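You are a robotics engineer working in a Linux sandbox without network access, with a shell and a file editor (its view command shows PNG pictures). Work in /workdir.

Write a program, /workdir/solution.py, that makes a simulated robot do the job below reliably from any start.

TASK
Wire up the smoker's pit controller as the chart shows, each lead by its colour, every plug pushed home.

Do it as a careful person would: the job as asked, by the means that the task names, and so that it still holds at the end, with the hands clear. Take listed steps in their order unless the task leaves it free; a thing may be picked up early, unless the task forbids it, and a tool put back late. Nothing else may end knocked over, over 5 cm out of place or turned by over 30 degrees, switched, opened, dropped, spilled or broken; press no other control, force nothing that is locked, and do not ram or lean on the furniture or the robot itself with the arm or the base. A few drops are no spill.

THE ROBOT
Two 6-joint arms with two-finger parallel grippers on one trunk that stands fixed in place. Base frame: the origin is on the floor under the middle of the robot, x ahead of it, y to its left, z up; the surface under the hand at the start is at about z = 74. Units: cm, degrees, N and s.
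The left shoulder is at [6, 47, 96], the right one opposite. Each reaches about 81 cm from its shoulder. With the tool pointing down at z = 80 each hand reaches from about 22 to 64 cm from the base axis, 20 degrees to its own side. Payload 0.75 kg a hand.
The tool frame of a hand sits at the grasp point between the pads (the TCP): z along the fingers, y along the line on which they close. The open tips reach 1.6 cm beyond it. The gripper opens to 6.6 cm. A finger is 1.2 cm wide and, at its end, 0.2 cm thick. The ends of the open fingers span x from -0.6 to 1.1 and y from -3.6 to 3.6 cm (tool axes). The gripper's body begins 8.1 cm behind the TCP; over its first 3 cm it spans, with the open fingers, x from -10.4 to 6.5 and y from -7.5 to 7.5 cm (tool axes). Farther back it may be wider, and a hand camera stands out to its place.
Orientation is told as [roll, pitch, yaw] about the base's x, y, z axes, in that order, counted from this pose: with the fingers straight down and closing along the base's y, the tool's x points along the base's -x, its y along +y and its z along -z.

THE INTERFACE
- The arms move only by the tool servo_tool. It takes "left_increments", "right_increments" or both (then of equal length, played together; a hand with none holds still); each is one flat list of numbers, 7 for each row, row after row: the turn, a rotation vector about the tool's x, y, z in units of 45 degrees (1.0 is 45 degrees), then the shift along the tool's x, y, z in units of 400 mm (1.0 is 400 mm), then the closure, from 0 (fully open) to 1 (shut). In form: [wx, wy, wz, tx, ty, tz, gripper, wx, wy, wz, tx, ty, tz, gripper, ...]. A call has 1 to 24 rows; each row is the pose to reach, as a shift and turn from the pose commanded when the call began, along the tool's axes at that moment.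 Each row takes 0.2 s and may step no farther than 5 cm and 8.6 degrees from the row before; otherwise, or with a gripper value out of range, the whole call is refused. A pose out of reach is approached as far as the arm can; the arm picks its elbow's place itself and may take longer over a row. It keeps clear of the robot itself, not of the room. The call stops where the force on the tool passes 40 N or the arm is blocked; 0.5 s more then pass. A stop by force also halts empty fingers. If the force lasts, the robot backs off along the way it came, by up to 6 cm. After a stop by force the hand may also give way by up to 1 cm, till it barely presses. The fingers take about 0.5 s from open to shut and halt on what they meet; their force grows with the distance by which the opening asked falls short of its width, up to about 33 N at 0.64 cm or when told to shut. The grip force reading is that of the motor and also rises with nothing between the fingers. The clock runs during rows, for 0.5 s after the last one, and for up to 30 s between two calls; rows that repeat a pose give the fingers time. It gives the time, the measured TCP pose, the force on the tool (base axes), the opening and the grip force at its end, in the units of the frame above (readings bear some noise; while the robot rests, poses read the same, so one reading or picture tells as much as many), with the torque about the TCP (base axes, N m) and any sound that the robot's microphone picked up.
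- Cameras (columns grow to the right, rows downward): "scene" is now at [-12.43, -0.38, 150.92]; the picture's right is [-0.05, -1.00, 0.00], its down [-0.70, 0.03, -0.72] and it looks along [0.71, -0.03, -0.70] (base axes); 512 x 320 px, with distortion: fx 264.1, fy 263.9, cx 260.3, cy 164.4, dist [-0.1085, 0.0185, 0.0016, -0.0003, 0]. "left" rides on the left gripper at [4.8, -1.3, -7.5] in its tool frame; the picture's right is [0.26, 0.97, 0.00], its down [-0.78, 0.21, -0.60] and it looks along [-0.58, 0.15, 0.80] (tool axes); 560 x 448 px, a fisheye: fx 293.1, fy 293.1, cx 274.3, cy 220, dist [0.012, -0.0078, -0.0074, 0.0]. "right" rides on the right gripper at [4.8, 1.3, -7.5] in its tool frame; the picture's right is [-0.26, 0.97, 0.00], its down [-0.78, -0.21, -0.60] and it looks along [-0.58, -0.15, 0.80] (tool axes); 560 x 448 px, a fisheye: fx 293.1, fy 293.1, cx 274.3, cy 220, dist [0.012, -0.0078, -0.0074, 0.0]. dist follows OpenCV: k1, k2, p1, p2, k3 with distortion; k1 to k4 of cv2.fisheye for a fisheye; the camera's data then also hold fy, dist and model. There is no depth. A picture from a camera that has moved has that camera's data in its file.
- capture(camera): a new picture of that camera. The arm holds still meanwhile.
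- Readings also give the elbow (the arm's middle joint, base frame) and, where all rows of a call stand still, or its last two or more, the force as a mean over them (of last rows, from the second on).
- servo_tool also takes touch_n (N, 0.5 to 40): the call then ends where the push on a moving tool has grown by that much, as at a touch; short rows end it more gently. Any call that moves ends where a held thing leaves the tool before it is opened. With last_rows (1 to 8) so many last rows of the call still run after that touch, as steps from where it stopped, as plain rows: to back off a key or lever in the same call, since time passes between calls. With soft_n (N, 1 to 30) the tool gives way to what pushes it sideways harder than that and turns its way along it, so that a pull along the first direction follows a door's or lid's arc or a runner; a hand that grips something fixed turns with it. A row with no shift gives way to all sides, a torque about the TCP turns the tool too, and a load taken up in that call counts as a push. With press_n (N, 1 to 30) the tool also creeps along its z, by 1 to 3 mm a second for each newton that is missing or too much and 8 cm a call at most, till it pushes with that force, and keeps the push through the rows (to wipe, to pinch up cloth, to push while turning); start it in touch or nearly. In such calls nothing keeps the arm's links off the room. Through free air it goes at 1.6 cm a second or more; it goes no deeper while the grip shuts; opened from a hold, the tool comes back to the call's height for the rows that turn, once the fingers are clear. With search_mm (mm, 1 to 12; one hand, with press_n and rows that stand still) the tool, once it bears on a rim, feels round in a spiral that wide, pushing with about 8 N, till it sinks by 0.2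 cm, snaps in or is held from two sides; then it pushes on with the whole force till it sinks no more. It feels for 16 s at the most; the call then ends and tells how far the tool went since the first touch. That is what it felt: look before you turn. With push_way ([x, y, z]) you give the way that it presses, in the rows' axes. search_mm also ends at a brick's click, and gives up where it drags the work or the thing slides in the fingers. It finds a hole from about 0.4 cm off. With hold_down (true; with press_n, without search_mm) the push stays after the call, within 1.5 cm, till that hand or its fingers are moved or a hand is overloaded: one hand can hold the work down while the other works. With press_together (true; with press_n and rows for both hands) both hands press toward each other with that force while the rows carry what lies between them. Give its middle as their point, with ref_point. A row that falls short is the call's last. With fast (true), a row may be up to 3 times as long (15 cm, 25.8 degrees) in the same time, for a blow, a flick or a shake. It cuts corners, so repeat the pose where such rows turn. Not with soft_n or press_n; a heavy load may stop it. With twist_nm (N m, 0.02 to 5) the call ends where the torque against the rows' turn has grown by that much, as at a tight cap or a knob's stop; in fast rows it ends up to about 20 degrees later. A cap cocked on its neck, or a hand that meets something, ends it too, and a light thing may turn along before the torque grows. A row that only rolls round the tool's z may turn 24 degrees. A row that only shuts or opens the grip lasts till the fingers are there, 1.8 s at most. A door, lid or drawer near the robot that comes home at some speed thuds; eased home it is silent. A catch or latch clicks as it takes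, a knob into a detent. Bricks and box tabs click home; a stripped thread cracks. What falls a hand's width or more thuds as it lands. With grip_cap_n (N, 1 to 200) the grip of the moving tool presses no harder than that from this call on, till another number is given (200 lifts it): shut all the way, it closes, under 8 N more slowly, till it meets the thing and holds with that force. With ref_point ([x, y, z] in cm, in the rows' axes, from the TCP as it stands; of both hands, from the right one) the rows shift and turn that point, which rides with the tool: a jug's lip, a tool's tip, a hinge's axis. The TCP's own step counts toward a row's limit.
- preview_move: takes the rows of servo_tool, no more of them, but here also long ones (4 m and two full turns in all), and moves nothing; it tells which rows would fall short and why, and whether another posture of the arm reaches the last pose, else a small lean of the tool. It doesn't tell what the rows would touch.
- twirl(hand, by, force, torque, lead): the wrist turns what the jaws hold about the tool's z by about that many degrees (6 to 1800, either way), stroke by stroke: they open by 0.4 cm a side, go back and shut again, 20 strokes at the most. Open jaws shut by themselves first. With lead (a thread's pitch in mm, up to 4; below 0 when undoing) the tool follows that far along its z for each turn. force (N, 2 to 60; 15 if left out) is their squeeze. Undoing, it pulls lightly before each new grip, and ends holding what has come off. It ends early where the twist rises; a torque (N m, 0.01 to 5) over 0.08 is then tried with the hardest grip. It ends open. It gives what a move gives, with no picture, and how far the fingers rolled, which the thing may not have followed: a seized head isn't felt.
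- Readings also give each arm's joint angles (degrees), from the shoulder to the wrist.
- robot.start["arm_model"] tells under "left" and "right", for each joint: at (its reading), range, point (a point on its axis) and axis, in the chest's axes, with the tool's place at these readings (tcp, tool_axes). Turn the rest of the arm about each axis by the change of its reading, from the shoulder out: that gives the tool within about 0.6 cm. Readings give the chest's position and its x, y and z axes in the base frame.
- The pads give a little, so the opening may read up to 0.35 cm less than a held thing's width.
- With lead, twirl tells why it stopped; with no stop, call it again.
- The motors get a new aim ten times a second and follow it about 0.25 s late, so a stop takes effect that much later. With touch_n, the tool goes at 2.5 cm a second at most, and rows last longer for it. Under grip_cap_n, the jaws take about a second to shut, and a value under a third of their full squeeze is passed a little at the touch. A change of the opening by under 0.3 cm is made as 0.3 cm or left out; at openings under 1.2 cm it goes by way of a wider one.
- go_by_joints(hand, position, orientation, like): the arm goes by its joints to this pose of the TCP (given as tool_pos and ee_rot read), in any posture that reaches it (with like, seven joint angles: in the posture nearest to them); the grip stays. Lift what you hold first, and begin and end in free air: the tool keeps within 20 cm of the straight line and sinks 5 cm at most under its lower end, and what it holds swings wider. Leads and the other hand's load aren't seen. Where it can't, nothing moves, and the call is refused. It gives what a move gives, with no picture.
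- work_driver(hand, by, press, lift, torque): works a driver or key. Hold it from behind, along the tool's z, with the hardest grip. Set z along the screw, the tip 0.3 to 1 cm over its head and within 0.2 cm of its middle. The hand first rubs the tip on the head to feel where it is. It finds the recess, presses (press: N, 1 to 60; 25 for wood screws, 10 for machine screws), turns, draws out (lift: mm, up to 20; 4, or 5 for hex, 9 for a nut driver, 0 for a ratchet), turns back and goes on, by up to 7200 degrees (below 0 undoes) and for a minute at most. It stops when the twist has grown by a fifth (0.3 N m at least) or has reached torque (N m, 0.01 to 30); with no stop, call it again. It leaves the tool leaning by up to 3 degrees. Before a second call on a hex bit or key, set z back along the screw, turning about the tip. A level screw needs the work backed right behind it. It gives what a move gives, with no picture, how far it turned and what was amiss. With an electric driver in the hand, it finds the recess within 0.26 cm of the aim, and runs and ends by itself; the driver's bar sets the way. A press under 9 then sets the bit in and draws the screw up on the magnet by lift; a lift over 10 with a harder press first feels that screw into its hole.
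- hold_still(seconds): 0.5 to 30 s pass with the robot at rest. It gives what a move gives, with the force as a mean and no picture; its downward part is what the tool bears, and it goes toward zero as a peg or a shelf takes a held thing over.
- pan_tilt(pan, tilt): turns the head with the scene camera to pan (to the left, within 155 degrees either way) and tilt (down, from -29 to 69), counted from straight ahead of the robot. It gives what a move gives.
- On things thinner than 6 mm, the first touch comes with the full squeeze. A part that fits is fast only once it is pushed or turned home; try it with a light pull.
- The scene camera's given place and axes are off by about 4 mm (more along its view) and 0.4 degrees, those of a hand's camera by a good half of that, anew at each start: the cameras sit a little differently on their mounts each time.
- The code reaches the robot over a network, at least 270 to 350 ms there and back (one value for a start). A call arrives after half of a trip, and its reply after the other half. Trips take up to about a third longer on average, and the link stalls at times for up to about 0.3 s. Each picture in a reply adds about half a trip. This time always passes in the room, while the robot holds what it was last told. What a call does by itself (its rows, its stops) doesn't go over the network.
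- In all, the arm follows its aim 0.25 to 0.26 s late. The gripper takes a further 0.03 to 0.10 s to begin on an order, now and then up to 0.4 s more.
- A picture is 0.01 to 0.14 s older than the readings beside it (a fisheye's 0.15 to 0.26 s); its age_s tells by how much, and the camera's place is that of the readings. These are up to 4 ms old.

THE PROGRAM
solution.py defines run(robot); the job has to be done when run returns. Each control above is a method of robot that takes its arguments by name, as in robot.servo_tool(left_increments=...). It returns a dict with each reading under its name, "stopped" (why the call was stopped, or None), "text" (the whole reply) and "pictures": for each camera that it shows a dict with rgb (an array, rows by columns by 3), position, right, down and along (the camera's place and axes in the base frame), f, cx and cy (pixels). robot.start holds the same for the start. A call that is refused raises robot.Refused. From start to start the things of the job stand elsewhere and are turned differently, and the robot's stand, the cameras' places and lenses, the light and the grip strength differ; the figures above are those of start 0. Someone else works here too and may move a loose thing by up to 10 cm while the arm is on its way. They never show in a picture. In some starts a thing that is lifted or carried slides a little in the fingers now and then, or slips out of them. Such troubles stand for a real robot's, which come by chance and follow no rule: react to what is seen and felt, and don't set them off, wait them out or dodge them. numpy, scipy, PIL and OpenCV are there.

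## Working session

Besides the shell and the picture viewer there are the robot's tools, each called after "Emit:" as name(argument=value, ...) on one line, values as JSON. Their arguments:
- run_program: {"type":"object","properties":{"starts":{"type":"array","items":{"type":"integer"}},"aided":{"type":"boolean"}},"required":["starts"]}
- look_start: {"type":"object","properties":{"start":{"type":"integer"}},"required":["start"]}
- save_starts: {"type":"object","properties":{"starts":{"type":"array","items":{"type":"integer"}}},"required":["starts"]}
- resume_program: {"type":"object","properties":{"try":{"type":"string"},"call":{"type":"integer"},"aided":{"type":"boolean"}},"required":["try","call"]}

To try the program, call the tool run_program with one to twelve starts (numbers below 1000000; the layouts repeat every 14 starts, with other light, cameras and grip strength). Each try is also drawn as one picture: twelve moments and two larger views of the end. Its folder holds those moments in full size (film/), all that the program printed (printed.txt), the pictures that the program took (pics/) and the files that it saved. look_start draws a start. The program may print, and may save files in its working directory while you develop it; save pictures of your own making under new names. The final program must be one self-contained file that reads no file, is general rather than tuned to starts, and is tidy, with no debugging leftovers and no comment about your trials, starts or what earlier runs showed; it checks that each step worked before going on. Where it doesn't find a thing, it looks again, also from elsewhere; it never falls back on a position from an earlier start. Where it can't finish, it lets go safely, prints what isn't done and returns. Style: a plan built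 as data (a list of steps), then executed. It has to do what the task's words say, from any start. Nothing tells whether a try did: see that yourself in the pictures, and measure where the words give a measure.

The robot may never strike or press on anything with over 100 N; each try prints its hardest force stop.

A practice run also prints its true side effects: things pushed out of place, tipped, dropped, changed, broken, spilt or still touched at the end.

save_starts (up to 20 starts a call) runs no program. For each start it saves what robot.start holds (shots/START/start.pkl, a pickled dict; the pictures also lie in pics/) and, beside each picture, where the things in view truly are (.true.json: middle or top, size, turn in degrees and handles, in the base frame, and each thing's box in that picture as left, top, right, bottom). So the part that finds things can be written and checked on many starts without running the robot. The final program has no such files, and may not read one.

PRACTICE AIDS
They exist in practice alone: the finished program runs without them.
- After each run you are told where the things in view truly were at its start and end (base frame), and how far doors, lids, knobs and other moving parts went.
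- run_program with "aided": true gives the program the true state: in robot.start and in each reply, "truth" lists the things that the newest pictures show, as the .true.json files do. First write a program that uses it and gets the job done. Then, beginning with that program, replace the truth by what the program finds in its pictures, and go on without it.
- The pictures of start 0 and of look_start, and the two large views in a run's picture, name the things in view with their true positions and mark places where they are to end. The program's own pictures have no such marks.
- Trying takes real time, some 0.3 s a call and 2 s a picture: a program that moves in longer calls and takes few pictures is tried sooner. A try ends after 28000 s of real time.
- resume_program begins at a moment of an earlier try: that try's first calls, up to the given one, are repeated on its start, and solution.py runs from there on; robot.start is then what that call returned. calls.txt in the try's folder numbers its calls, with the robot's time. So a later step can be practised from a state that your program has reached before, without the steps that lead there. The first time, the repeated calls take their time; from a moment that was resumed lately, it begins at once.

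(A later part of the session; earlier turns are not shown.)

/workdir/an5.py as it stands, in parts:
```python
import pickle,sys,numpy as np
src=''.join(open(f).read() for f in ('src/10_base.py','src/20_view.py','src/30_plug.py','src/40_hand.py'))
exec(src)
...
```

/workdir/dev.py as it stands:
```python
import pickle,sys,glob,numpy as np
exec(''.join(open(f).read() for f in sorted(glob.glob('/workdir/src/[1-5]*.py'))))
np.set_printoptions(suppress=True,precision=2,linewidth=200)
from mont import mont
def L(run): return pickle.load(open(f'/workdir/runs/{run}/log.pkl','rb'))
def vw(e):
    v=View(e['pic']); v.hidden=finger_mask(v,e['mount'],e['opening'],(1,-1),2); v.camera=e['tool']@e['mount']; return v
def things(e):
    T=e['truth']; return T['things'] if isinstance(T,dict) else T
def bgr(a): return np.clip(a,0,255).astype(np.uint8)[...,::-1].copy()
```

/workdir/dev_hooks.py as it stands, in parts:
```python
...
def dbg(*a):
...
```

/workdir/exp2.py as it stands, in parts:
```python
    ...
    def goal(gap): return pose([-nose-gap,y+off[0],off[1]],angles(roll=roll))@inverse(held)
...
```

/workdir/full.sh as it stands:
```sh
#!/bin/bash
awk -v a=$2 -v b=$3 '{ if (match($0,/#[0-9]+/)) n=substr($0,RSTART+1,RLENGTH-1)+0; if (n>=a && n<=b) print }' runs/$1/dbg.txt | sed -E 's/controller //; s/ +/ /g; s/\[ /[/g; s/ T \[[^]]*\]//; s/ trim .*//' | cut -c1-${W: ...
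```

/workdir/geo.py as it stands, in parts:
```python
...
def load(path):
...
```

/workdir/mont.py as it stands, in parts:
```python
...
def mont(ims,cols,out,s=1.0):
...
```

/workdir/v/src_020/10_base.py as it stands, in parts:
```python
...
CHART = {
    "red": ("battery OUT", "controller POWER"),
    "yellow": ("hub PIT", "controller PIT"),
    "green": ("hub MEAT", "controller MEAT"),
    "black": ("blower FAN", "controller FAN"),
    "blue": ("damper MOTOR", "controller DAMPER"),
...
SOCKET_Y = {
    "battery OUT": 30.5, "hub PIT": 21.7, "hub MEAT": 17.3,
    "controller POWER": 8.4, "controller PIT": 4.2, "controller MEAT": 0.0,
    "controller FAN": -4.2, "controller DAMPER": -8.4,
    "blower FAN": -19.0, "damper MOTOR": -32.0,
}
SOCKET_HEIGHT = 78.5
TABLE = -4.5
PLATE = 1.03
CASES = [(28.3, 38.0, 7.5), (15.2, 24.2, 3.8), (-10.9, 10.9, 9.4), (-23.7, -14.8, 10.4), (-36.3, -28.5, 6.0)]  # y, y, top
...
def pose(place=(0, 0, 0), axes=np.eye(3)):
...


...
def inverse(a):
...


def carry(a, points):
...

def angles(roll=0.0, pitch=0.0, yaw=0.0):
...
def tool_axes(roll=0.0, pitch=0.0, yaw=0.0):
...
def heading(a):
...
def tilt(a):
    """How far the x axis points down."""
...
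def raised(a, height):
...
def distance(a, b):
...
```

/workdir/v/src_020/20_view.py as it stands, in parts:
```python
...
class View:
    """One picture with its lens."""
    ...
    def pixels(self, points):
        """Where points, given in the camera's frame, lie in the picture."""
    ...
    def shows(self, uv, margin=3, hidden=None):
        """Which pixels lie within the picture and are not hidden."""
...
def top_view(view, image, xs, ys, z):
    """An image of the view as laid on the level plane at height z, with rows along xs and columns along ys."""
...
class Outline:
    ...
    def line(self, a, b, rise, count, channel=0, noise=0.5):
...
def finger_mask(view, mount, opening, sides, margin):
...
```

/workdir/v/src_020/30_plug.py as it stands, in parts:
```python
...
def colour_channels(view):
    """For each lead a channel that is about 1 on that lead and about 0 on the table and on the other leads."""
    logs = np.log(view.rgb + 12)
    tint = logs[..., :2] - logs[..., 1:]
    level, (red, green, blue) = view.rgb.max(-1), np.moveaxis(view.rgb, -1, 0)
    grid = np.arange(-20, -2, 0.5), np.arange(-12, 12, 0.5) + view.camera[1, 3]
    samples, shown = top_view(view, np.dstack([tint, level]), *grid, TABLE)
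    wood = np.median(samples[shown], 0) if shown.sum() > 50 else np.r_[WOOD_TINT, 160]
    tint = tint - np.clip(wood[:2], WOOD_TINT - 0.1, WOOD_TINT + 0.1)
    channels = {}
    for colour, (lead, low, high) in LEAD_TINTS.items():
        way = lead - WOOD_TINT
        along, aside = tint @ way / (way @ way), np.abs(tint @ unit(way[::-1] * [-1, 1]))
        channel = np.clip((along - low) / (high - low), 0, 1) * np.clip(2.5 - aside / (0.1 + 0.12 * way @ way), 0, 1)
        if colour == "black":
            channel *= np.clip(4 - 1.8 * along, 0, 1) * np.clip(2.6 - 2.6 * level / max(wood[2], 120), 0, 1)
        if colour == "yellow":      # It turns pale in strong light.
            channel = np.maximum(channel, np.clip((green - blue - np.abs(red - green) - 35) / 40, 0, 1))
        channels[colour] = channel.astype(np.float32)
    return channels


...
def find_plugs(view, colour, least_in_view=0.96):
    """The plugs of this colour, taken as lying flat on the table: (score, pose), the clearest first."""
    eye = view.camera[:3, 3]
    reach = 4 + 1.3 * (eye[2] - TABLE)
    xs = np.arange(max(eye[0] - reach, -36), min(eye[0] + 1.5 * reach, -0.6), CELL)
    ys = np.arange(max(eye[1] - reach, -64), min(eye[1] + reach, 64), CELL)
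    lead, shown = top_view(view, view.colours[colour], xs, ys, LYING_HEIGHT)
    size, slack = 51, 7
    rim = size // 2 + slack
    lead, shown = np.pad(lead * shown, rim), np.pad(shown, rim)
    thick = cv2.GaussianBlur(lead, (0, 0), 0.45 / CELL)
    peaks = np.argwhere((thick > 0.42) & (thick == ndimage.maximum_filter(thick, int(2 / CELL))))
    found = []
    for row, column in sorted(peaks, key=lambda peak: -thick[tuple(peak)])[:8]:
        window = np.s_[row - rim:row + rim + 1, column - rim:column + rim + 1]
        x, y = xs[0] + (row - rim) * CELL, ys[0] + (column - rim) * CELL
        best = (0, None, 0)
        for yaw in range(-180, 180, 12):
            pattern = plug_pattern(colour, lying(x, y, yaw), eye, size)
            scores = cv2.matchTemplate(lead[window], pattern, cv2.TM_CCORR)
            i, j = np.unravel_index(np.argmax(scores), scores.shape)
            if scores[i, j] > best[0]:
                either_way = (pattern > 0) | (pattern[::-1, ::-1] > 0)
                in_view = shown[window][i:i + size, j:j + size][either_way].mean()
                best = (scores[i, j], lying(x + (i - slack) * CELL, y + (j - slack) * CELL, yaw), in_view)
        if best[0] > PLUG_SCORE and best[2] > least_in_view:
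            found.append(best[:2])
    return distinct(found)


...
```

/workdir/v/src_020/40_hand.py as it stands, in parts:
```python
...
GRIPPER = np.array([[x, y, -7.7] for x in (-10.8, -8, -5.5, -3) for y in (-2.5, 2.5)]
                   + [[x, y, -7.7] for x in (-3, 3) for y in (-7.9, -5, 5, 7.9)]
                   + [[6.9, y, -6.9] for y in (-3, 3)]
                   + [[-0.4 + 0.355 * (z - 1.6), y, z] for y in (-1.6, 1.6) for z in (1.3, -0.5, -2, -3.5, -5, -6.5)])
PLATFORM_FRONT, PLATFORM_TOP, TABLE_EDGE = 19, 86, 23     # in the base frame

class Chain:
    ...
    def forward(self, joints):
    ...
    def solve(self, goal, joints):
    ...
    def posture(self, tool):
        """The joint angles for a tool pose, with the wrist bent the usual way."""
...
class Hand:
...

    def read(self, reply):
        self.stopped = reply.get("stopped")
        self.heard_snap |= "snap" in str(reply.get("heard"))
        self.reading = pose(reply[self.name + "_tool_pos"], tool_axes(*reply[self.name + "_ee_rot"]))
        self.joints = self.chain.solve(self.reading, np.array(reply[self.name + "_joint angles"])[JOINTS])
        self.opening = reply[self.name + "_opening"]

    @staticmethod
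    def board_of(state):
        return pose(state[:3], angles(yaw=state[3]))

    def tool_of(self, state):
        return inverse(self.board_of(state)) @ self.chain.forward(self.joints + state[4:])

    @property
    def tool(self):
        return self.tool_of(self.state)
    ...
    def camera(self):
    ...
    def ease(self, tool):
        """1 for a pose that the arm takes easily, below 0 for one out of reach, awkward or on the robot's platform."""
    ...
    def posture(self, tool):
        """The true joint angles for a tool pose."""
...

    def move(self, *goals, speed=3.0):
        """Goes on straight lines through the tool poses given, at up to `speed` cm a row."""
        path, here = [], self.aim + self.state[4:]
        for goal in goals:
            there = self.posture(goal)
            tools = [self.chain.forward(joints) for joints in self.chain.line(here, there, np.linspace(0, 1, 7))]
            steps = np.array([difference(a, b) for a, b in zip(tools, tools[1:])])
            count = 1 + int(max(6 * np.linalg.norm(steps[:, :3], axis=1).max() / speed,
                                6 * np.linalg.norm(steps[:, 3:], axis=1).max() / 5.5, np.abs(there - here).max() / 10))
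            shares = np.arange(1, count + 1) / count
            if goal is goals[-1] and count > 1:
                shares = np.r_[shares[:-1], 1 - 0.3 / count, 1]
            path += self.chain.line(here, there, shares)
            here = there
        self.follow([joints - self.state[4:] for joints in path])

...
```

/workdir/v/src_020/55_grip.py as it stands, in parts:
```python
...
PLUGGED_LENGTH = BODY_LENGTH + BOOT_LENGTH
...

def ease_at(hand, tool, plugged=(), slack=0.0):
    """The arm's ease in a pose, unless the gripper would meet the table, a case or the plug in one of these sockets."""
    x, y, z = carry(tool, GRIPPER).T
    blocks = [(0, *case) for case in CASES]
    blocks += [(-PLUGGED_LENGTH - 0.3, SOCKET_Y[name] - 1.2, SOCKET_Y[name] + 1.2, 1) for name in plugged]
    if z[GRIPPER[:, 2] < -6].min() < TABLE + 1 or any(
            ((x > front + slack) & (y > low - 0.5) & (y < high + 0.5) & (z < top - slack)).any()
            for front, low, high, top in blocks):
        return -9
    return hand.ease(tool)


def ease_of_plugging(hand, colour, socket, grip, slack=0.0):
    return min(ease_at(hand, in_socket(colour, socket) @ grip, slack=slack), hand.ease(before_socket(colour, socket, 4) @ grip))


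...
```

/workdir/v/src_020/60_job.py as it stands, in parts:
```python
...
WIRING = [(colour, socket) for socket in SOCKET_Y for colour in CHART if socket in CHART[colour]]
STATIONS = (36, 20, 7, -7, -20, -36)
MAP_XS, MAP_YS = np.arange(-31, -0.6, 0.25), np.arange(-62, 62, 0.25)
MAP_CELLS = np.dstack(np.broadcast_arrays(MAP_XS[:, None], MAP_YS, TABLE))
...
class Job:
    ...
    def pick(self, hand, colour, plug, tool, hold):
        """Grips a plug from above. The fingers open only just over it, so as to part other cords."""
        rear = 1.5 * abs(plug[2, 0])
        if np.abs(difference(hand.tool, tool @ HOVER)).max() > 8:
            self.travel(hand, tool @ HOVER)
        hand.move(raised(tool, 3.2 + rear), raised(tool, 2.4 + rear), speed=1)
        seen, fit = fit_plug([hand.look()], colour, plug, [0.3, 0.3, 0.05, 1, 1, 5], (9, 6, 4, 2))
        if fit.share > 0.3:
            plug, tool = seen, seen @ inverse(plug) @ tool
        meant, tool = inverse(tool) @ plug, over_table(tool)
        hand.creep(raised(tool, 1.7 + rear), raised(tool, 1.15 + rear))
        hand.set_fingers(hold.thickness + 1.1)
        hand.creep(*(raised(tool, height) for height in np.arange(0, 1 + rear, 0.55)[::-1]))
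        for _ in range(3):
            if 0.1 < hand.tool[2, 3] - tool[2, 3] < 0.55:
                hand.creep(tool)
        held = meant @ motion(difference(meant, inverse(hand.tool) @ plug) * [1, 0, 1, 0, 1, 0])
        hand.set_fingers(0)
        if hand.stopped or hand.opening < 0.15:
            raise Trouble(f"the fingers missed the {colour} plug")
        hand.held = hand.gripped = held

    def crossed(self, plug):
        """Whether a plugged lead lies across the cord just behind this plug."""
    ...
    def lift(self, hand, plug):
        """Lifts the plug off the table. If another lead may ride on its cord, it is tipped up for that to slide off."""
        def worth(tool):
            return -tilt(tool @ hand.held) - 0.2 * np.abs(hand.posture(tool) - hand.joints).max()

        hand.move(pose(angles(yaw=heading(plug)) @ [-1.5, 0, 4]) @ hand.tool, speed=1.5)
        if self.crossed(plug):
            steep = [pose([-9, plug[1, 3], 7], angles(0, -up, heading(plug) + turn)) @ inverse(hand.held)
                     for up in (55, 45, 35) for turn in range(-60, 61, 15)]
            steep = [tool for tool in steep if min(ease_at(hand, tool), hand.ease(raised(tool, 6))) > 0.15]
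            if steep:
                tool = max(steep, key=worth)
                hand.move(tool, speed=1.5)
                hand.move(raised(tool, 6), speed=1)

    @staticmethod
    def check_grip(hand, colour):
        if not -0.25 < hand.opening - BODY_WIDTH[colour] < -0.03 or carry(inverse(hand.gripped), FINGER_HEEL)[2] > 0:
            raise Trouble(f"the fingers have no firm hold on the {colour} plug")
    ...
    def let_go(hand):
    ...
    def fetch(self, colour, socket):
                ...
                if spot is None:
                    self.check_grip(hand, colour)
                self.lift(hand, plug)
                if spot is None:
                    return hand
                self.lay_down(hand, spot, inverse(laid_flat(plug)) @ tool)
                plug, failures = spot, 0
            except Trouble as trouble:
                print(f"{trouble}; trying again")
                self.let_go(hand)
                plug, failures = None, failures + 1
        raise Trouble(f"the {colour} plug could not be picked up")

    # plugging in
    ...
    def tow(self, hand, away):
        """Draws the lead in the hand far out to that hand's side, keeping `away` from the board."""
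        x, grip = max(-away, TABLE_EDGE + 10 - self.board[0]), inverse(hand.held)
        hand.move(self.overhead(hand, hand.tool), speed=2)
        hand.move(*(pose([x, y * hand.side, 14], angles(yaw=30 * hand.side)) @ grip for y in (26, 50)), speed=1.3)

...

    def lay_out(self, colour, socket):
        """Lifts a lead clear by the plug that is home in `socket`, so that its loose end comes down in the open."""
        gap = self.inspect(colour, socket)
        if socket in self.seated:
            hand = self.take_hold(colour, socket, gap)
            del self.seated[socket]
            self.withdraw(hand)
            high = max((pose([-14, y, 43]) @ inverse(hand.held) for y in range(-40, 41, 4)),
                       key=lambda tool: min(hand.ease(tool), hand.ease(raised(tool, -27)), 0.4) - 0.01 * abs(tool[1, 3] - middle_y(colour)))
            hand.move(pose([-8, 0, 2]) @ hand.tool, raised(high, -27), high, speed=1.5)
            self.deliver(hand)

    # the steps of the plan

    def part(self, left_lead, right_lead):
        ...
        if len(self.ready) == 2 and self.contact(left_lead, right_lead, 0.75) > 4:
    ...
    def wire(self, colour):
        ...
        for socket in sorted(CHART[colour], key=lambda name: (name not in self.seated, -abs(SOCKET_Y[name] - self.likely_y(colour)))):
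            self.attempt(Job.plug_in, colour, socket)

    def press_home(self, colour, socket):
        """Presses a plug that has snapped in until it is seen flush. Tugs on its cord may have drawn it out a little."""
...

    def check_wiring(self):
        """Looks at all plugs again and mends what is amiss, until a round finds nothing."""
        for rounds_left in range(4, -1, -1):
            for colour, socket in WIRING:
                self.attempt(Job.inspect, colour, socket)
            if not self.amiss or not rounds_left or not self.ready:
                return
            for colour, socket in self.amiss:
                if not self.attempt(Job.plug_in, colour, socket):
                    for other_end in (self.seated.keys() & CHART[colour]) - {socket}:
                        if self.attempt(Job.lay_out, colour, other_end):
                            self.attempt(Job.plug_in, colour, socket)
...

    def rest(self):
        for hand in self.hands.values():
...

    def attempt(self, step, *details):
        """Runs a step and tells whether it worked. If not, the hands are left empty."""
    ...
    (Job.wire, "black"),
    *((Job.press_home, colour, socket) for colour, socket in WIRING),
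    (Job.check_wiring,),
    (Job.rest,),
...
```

View /workdir/v/m.png

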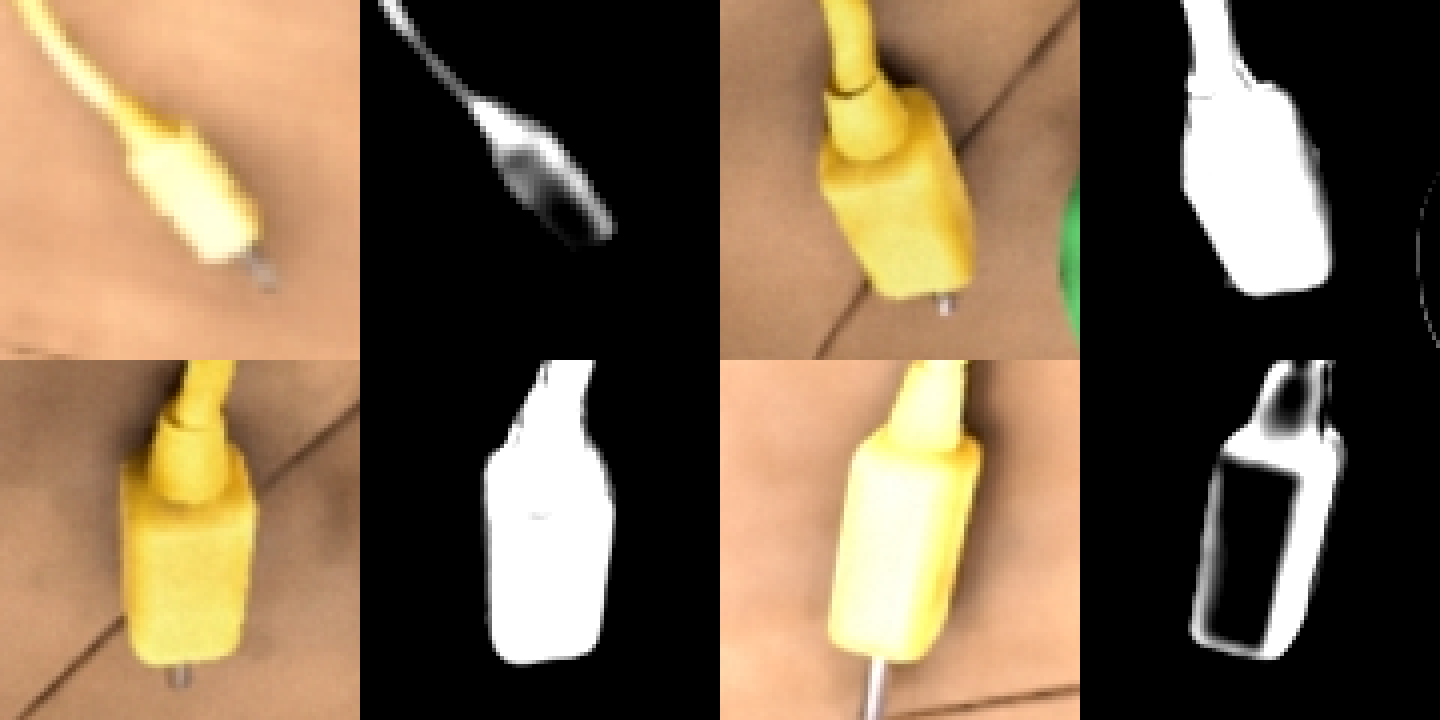

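```bash
cd /workdir && cat > an29.py <<'E'
from dev import *
import os
for d in sorted(glob.glob('runs/01[58]*')+glob.glob('runs/020*')):
    l=L(d[5:]);pl=[];wood=[];yel=[]
    for e in l[::3]:
        v=View(e['pic']);v.camera=e['tool']@e['mount'];v.hidden=finger_mask(v,e['mount'],e['opening'],(1,-1),2)
        pts=np.array([[0,y+a,b] for y in (21.7,4.2) for a in(-.85,.85) for b in (-.3,.3,.85)])
        c=carry(inverse(v.camera),pts);uv=v.pixels(c);ok=v.shows(uv)&(np.linalg.norm(c,axis=1)<20)
        u=uv[ok].round().astype(int);pl+=list(v.rgb[u[:,1],u[:,0]])
        if e['opening']>5:
            s,sh=top_view(v,v.rgb,np.arange(-28,-2,1.),np.arange(-25,25,1.)+v.camera[1,3],TABLE)
            if sh.sum()>100: wood.append(np.percentile(s[sh][:,1],97))
    pl=np.array(pl);b=pl[(pl[:,1]>243)&(pl[:,2]>170)]
    print(d[5:],len(pl),len(b),np.percentile(b[:,1]-b[:,2],[10,50,90]) if len(b) else '', 'wood green max',np.max(wood).round())
E
time python3 an29.py
```

```text
015_start42 159 87 [-0.06  0.9  14.19] wood green max 172.0
015_start44 78 1 [7.67 7.67 7.67] wood green max 160.0
015_start45 144 5 [-2.22 -1.83 -1.32] wood green max 160.0
015_start46 40 19 [0.   2.92 4.82] wood green max 155.0
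015_start47 76 4 [-4.27 -2.8  -0.45] wood green max 134.0
015_start48 81 0  wood green max 154.0
015_start51 57 28 [0.03 1.1  8.15] wood green max 192.0
015_start52 88 10 [ 9.46 14.97 19.37] wood green max 195.0
015_start54 80 2 [13.84 13.98 14.13] wood green max 181.0
015_start56 86 0  wood green max 211.0
015_start65 84 1 [-2.22 -2.22 -2.22] wood green max 175.0
015_start70 90 21 [2.69 5.19 7.16] wood green max 140.0
018_start112 179 68 [-5.11 -0.51  4.14] wood green max 164.0
018_start113 61 3 [0.9  1.51 2.03] wood green max 165.0
018_start114 79 25 [-0.15  0.15  3.03] wood green max 186.0
018_start115 57 0  wood green max 182.0
018_start116 52 22 [0.   0.35 9.28] wood green max 167.0
018_start117 57 0  wood green max 171.0
018_start118 62 0  wood green max 190.0
018_start119 46 0  wood green max 184.0
018_start121 58 36 [-0.25  0.02  8.58] wood green max 188.0
018_start122 57 36 [-1.08 -0.5   0.1 ] wood green max 186.0
018_start124 59 31 [0.18 3.1  7.55] wood green max 138.0
018_start125 60 0  wood green max 145.0
020_start126 89 39 [-0.37  1.45  5.55] wood green max 196.0
020_start127 96 3 [18.   19.42 20.63] wood green max 166.0
020_start128 104 2 [4.72 5.28 5.84] wood green max 157.0
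020_start129 127 0  wood green max 141.0
020_start130 89 0  wood green max 204.0
020_start131 86 4 [ 9.73 14.94 15.99] wood green max 147.0
020_start132 118 18 [-0.54  0.97  4.23] wood green max 157.0
020_start133 85 25 [ 1.92  7.38 10.18] wood green max 192.0
020_start134 108 9 [-0.04  3.5   5.98] wood green max 202.0
020_start135 83 7 [1.03 2.09 8.66] wood green max 166.0
020_start136 106 35 [0.   1.78 9.12] wood green max 205.0
020_start137 97 7 [3.04 7.73 9.53] wood green max 206.0
real	0m9.537s
user	0m6.355s
sys	0m2.379s
```

```bash
cd /workdir && python3 - <<'E'
p='src/30_plug.py';s=open(p).read()
a='''        if colour == "yellow":      # It turns pale in strong light.
            channel = np.maximum(channel, np.clip((green - blue - np.abs(red - green) - 35) / 40, 0, 1))
'''
b='''        if colour == "yellow":      # It turns pale in strong light, and nearly white in a glare.
            pale = np.clip((green - blue - np.abs(red - green) - 35) / 40, 0, 1)
            glaring = np.clip((np.minimum(red, green) - 234) / 12, 0, 1) * np.clip((green - blue - 14) / 12, 0, 1)
            channel = np.max([channel, pale, glaring], 0)
'''
assert a in s
open(p,'w').write(s.replace(a,b))
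E
cat > an30.py <<'E'
from dev import *
import re,collections
S=collections.defaultdict(list)
for d in sorted(glob.glob('runs/018*')+glob.glob('runs/020*')):
    if d.endswith('112'): continue
    l=L(d[5:]);lines=open(d+'/dbg.txt').read().split('\n')
    for i,x in enumerate(lines):
        m=re.match(r'#(\d+) t=\d+ locate\((\w+)',x)
        if not m: continue
        j=i+1;ns=[]
        while '-> locate' not in lines[j] and '!! locate' not in lines[j]:
            k=re.match(r'\s+#(\d+) look',lines[j])
            if k: ns.append(int(k[1]))
            j+=1
        F=[f for e in l if e['n'] in ns for f in find_plugs(vw(e),m[2])]
        if '!!' in lines[j]: print(d[5:],m[1],m[2],'none before; now',[(round(float(s),2),p[:2,3]) for s,p in F]);continue
        xy=np.array(re.findall(r'-?\d+\.\d*',lines[j])[:2],float)
        sc=max([float(s) for s,p in F if np.linalg.norm(p[:2,3]-xy)<1.5],default=0)
        S[m[2]].append(sc)
        if sc<.5: print(d[5:],m[1],m[2],round(sc,2),len(ns),xy)
for c,v in S.items(): print(c,len(v),np.percentile(v,[0,5,25,50,75]))
E
time python3 an30.py
```

```text
018_start114 519 black 0.48 6 [ -9.15 -29.59]
020_start127 478 black 0.48 6 [ -8.4  -29.95]
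020_start128 840 blue none before; now []
020_start132 267 green none before; now []
020_start132 369 black 0.37 6 [ -6.45 -30.7 ]
020_start132 642 green none before; now []
020_start133 427 black 0.37 6 [-12.45 -27.64]
020_start133 455 black 0.49 6 [-12.9  -27.89]
020_start134 464 yellow none before; now [(0.67, array([-35.25,  60.48])), (0.64, array([-12.6 ,  29.58])), (0.56, array([-35.25,  52.08])), (0.43, array([-32.7 ,  53.88])), (0.41, array([-32.7 ,  58.68])), (0.6, array([-35.25,  38.68])), (0.48, array([-32.1 ,  33.43])), (0.45, array([-35.25,  41.83])), (0.42, array([-35.25,  44.08])), (0.39, array([-31.8 ,  39.58])), (0.6, array([-12.6 ,  29.62]))]
020_start134 773 yellow none before; now [(0.41, array([-32.55,  54.07])), (0.39, array([-35.25,  46.72]))]
020_start136 292 green 0.47 6 [-8.55 13.35]
blue 51 [0.51 0.58 0.65 0.7  0.73]
red 47 [0.51 0.55 0.61 0.64 0.69]
green 52 [0.47 0.54 0.61 0.65 0.69]
yellow 52 [0.51 0.57 0.68 0.74 0.76]
black 58 [0.37 0.48 0.54 0.59 0.66]
real	0m53.563s
user	0m51.889s
sys	0m2.053s
```

```bash
cd /workdir && cat > t12.py <<'E'
import pickle,sys,glob,re,numpy as np,time
exec(''.join(open(f).read() for f in sorted(glob.glob('/workdir/src/*.py'))))
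np.set_printoptions(suppress=True,precision=1,linewidth=200)
class R: pass
r=R();r.start=pickle.load(open('shots/0/start.pkl','rb'))
J=Job(r);h=J.hands['right']
l=pickle.load(open('runs/020_start129/log.pkl','rb'));e=[e for e in l if e['n']<275][-1];h.state=e['state']
for p,t in (([44.65,-10.5,84.04],[21.1,-40.5,81.1]),([45.81,-12.19,84.89],[-101.0,-82.8,-164.8]),([45.54,-12.35,84.44],[-98.6,-85.3,-167.1])):
    T=pose(p,tool_axes(*t));h.joints=h.chain.solve(T,h.chain.posture(T));print(h.joints,ease_at(h,h.tool),h.tool[:3,3]);G=carry(h.tool,GRIPPER);print(G[np.argsort(-G[:,0])[:4]],G[np.argsort(G[:,2])[:2]])
E
python3 t12.py; ./full.sh 020_start129 273 276 | cut -c1-150; python3 - <<'E'
from dev import *
ims=[]
for r in (126,128,129,131,134,136):
    l=L('020_start%d'%r);S=[e for e in l if e['opening']>5 and e['tool'][2,3]>18 and e['n']<40]
    acc=np.zeros((240,700,3));w=np.zeros((240,700,1))
    for e in S:
        v=vw(e);b=e['state'];im,sh=top_view(v,v.rgb,np.arange(60,12,-.2)-b[0],np.arange(70,-70,-.2)-b[1],TABLE)
        k=sh[...,None]*np.exp(-(np.arange(70,-70,-.2)-b[1]-v.camera[1,3])**2/300)[None,:,None];acc+=im*k;w+=k
    im=bgr(acc/np.maximum(w,1e-6));cv2.line(im,(0,185),(700,185),(255,0,255),1)
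    for y in (50,650): cv2.line(im,(y,0),(y,240),(255,0,255),1)
    ims.append(im)
mont(ims,2,'v/m.png',1)
E
```

```text
[ 28.1  41.9  80.7  51.5  63.5 -87.7] 1 [ -9.4 -10.4   5.6]
[[  0.4 -12.7  11. ]
 [ -0.3 -17.2   7.1]
 [ -2.4 -12.9  11.7]
 [ -3.1 -17.4   7.9]] [[ -8.1  -9.    4.6]
 [ -5.8 -19.9   5.3]]
[  19.8   52.6   94.1  103.8   82.6 -154.9] -9 [ -8.4 -12.1   6.1]
[[  0.2 -19.3   4. ]
 [ -0.4 -19.3  10. ]
 [ -2.6 -19.5   3.7]
 [ -3.3 -19.5   9.6]] [[-10.2 -19.1  -1.1]
 [ -4.3 -18.7  -0.4]]
[  19.8   52.6   94.8  103.4   82.3 -153.1] 0.6420825864861797 [ -8.7 -12.3   5.7]
[[ -0.1 -19.5   3.3]
 [ -0.5 -19.4   9.3]
 [ -3.  -19.7   3.1]
 [ -3.4 -19.6   9.1]] [[-10.8 -19.4  -1.3]
 [ -4.8 -19.   -0.9]]
 #273 fingers 0.0 -> 1.19 F [-7.9 -7.2 3.6] q [38. 43. 87. 27. 34. -59.]
#273 t=579 lift(right:green:hub MEAT, [-8.57 -9.43 -3.52] [4.6 10.7 75.1])
 crossed True
 #275 ['stopped in row 10 (right hand): the force on the tool passed its limit at 40 N (the readings are from after the stop); the commanded pose is n
 !! lift: the right arm was stopped: stopped in row 10 (right hand): the force on the tool passed its limit at 40 N (the readings are from after the s
#275 t=584 let_go(right:green:hub MEAT)
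 #276 ['heard: thud']
 #276 fingers 2.4 -> 2.40 F [0.4 0.5 0.5] q [28. 42. 81. 53. 65. -89.]
```

View /workdir/v/m.png

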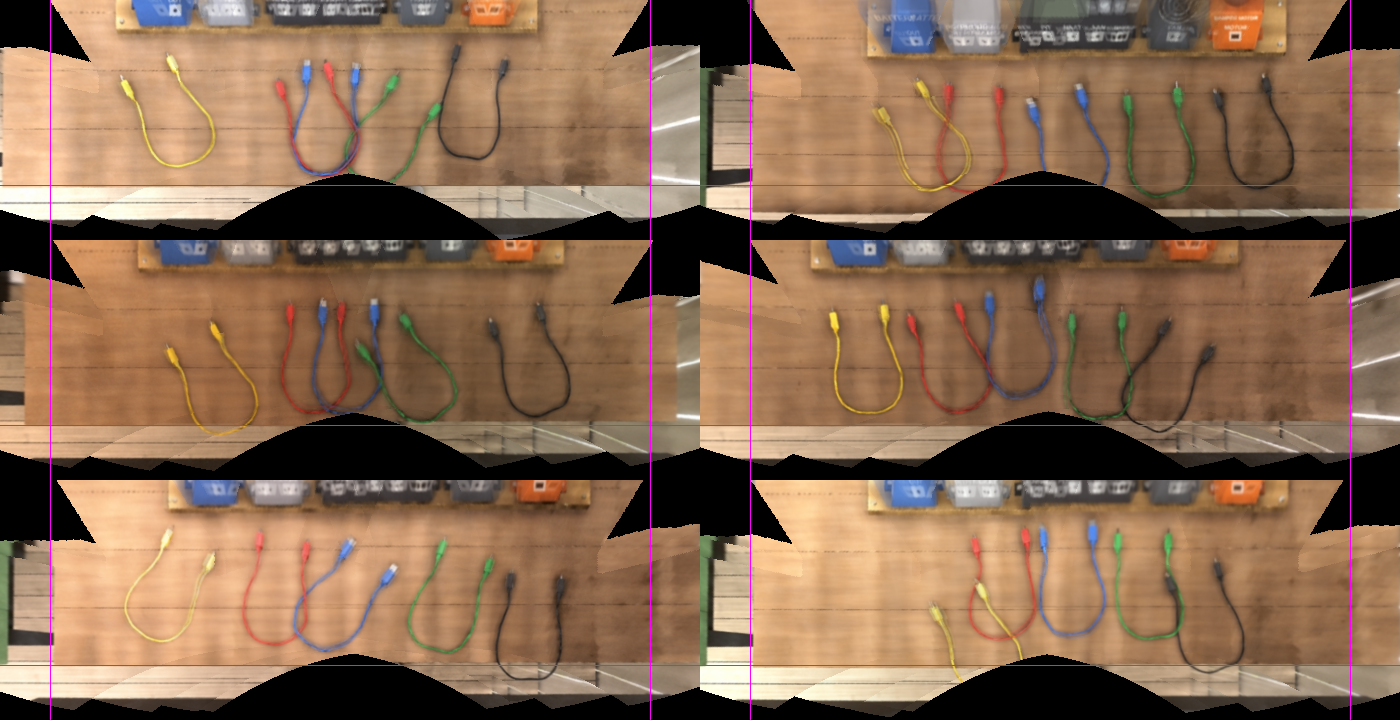

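```bash
cd /workdir && python3 - <<'E'
def edit(p):
    global s,path
    path=p;s=open(p).read()
def save(): open(path,'w').write(s)
def sub(a,b):
    global s
    assert s.count(a)==1,a
    s=s.replace(a,b)
def between(a,b,new):
    global s
    i=s.index(a);j=s.index(b,i);s=s[:i]+new+s[j:]

edit('src/10_base.py')
sub('TABLE = -4.5\n','TABLE, TABLE_EDGE = -4.5, -31\n')
save()
edit('src/30_plug.py')
sub('max(eye[0] - reach, -36)','max(eye[0] - reach, TABLE_EDGE - 1.5)')
save()
edit('src/40_hand.py')
sub('PLATFORM_FRONT, PLATFORM_TOP, TABLE_EDGE = 19, 86, 23 ','PLATFORM_FRONT, PLATFORM_TOP = 19, 86 ')
sub('''    def move(self, *goals, speed=3.0):''','''    def way_to(self, goal):
        """Some of the tool's poses on the way that `move` takes to the goal."""
        postures = self.chain.line(self.joints + self.state[4:], self.posture(goal), np.linspace(0.2, 1, 7))
        return [inverse(self.board_of(self.state)) @ self.chain.forward(joints) for joints in postures]

    def move(self, *goals, speed=3.0):''')
save()
edit('src/55_grip.py')
between('def ease_at(','def ease_of_plugging(','''def collides(tool, plugged=(), slack=0.0):
    """Whether the gripper would meet the table, a case or the plug in one of these sockets."""
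    x, y, z = carry(tool, GRIPPER).T
    blocks = [(0, *case) for case in CASES]
    blocks += [(-PLUGGED_LENGTH - 0.3, SOCKET_Y[name] - 1.2, SOCKET_Y[name] + 1.2, 1) for name in plugged]
    return z[GRIPPER[:, 2] < -6].min() < TABLE + 1 or any(
        ((x > front + slack) & (y > low - 0.5) & (y < high + 0.5) & (z < top - slack)).any()
        for front, low, high, top in blocks)


def ease_at(hand, tool, plugged=(), slack=0.0):
    return -9 if collides(tool, plugged, slack) else hand.ease(tool)


''')
save()
edit('src/60_job.py')
sub('np.arange(-31, -0.6, 0.25)','np.arange(TABLE_EDGE, -0.6, 0.25)')
sub('max(-away, TABLE_EDGE + 10 - self.board[0])','max(-away, PLATFORM_FRONT + 14 - self.board[0])')
sub('if hand.stopped or hand.opening < 0.15:','if hand.stopped or hand.opening < 0.35 * hold.thickness:')
between('''        def worth(tool):
            return -tilt''','''    @staticmethod
    def check_grip''','''        def worth(tool):
            return -tilt(tool @ hand.held) - 0.2 * np.abs(hand.posture(tool) - hand.joints).max() + tool[0, 3]

        hand.move(pose(angles(yaw=heading(plug)) @ [-1.5, 0, 4]) @ hand.tool, speed=1.5)
        if not self.crossed(plug):
            return
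        steep = [pose([x, plug[1, 3], 7], angles(0, -up, heading(plug) + turn)) @ inverse(hand.held)
                 for x in (-9, -12) for up in (55, 45, 35) for turn in range(-60, 61, 15)]
        steep = [tool for tool in steep if min(hand.ease(tool), hand.ease(raised(tool, 6))) > 0.15]
        for tool in sorted(steep, key=worth, reverse=True):
            if not any(collides(passed, slack=-1.5) for passed in hand.way_to(tool)):
                hand.move(tool, speed=1.5)
                hand.move(raised(tool, 6), speed=1)
                return

''')
sub('''                print(f"{trouble}; trying again")
                self.let_go(hand)
''','''                print(f"{trouble}; trying again")
                if hand.held is not None and distance(hand.tool, tool) > 2:
                    hand.move(raised(tool, 3), raised(tool, 0.3), speed=1.5)
                self.let_go(hand)
''')
i=s.index('    def press_home(');j=s.index('    def check_wiring(');press=s[i:j];s=s[:i]+s[j:]
sub('''    def lay_out(self, colour, socket):''',press+'''    def lay_out(self, colour, socket):''')
sub('''    # the steps of the plan
''','''    def connect(self, colour, socket):
        """Plugs in one end of a lead. If that fails, the lead is laid out afresh by its other end for another try."""
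        if not self.attempt(Job.plug_in, colour, socket):
            for other_end in (self.seated.keys() & CHART[colour]) - {socket}:
                if self.attempt(Job.lay_out, colour, other_end):
                    self.attempt(Job.plug_in, colour, socket)

    # the steps of the plan
''')
sub('''            self.attempt(Job.plug_in, colour, socket)

    def check_wiring''','''            self.connect(colour, socket)

    def check_wiring''')
between('    def check_wiring(','    def rest(','''    def check_wiring(self):
        """Presses all plugs home, looks at them again and mends what is amiss, until nothing is."""
        for rounds_left in range(4, -1, -1):
            for step, (colour, socket) in itertools.product((Job.press_home, Job.inspect), WIRING):
                self.attempt(step, colour, socket)
            if not self.amiss or not rounds_left or not self.ready:
                return
            for colour, socket in self.amiss:
                self.connect(colour, socket)

''')
sub('''    *((Job.press_home, colour, socket) for colour, socket in WIRING),
''','')
save()
E
cat > t13.py <<'E'
"""offline: the tip-up chosen for logged picks"""
import pickle,sys,glob,re,numpy as np,time,collections
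exec(''.join(open(f).read() for f in sorted(glob.glob('/workdir/src/*.py'))))
np.set_printoptions(suppress=True,precision=1,linewidth=200)
class R: pass
r=R();r.start=pickle.load(open('shots/0/start.pkl','rb'))
J=Job(r);J.crossed=lambda p:True
def nums(s): return [float(x) for x in re.findall(r'-?\d+\.?\d*(?:e-?\d+)?',s)]
C=collections.Counter();tm=[]
for d in sorted(glob.glob('runs/020*')+glob.glob('runs/018*')):
    log=pickle.load(open(d+'/log.pkl','rb'));last=None
    for l in open(d+'/dbg.txt'):
        m=re.match(r'#(\d+) t=\d+ pick\((.*)',l)
        if m: last=m
        if 'crossed True' not in l: continue
        m=last;a=m[2].split(', ');hand=J.hands[a[0]];hand.state=[e for e in log if e['hand']==a[0] and e['n']<=int(m[1])][-1]['state']
        v=nums(a[2]);plug=pose(v[:3],angles(*v[3:6]));v=nums(a[3]);T=pose(v[:3],angles(*v[3:6]));hand.held=inverse(T)@plug
        hand.joints=hand.posture(T)-hand.state[4:];goals=[]
        def move(g,speed=0): goals.append(g);hand.joints=hand.posture(g)-hand.state[4:]
        hand.move=move;t=time.time();J.lift(hand,plug);tm.append(time.time()-t)
        if len(goals)==1: print(d[-3:],m[1],a[0],a[1],plug[:2,3],round(heading(plug)),'NONE');C['none']+=1;continue
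        P=goals[1]@hand.held;C[round(P[0,3]),round(-tilt(P))]+=1
print(C,np.max(tm))
E
python3 t13.py
```

```text
Counter({(-9, 55): 91, (-12, 55): 4, (-9, 45): 2, (-12, 35): 1, (-12, 45): 1}) 0.28757643699645996
```

```bash
cd /workdir && ls && wc -l src/*.py && cat build.sh
```

```text
__pycache__
an1.py
an10.py
an11.py
an12.py
an13.py
an14.py
an15.py
an16.py
an17.py
an18.py
an19.py
an2.py
an20.py
an21.py
an22.py
an23.py
an24.py
an25.py
an26.py
an27.py
an28.py
an29.py
an3.py
an30.py
an4.py
an5.py
an6.py
an7.py
an8.py
an9.py
ba0.py
ba1.pkl
ba1.py
ba2.pkl
ba2.py
build.sh
dev.py
dev_hooks.py
dev_job.py
dev_lift.py
dev_oor.py
dev_resume.py
dev_test.py
exp1.py
exp2.py
exp3.py
exp4.py
exp5.py
exp_lib.py
fin.py
fing0.py
fing1.pkl
fing1.py
full.sh
geo.py
kin.py
lib0.py
lp.py
mkres.py
mont.py
mv.py
ortho.py
pics
plot.py
plugfit0.py
pushes.py
pv.py
runs
shots
show.py
sm.py
solution.py
src
start0
stops.py
sv.py
t1.py
t10.py
t11.py
t12.py
t13.py
t2.py
t3.py
t4.py
t5.py
t6.py
t7.py
t8.py
t9.py
tr.sh
trk.py
v
zoom.py
  136 src/10_base.py
  202 src/20_view.py
  170 src/30_plug.py
  320 src/40_hand.py
   19 src/50_scene.py
   94 src/55_grip.py
  595 src/60_job.py
 1536 total
#!/bin/bash
cd /workdir; cat src/*.py "$@" > solution.py; python3 -m py_compile solution.py
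```

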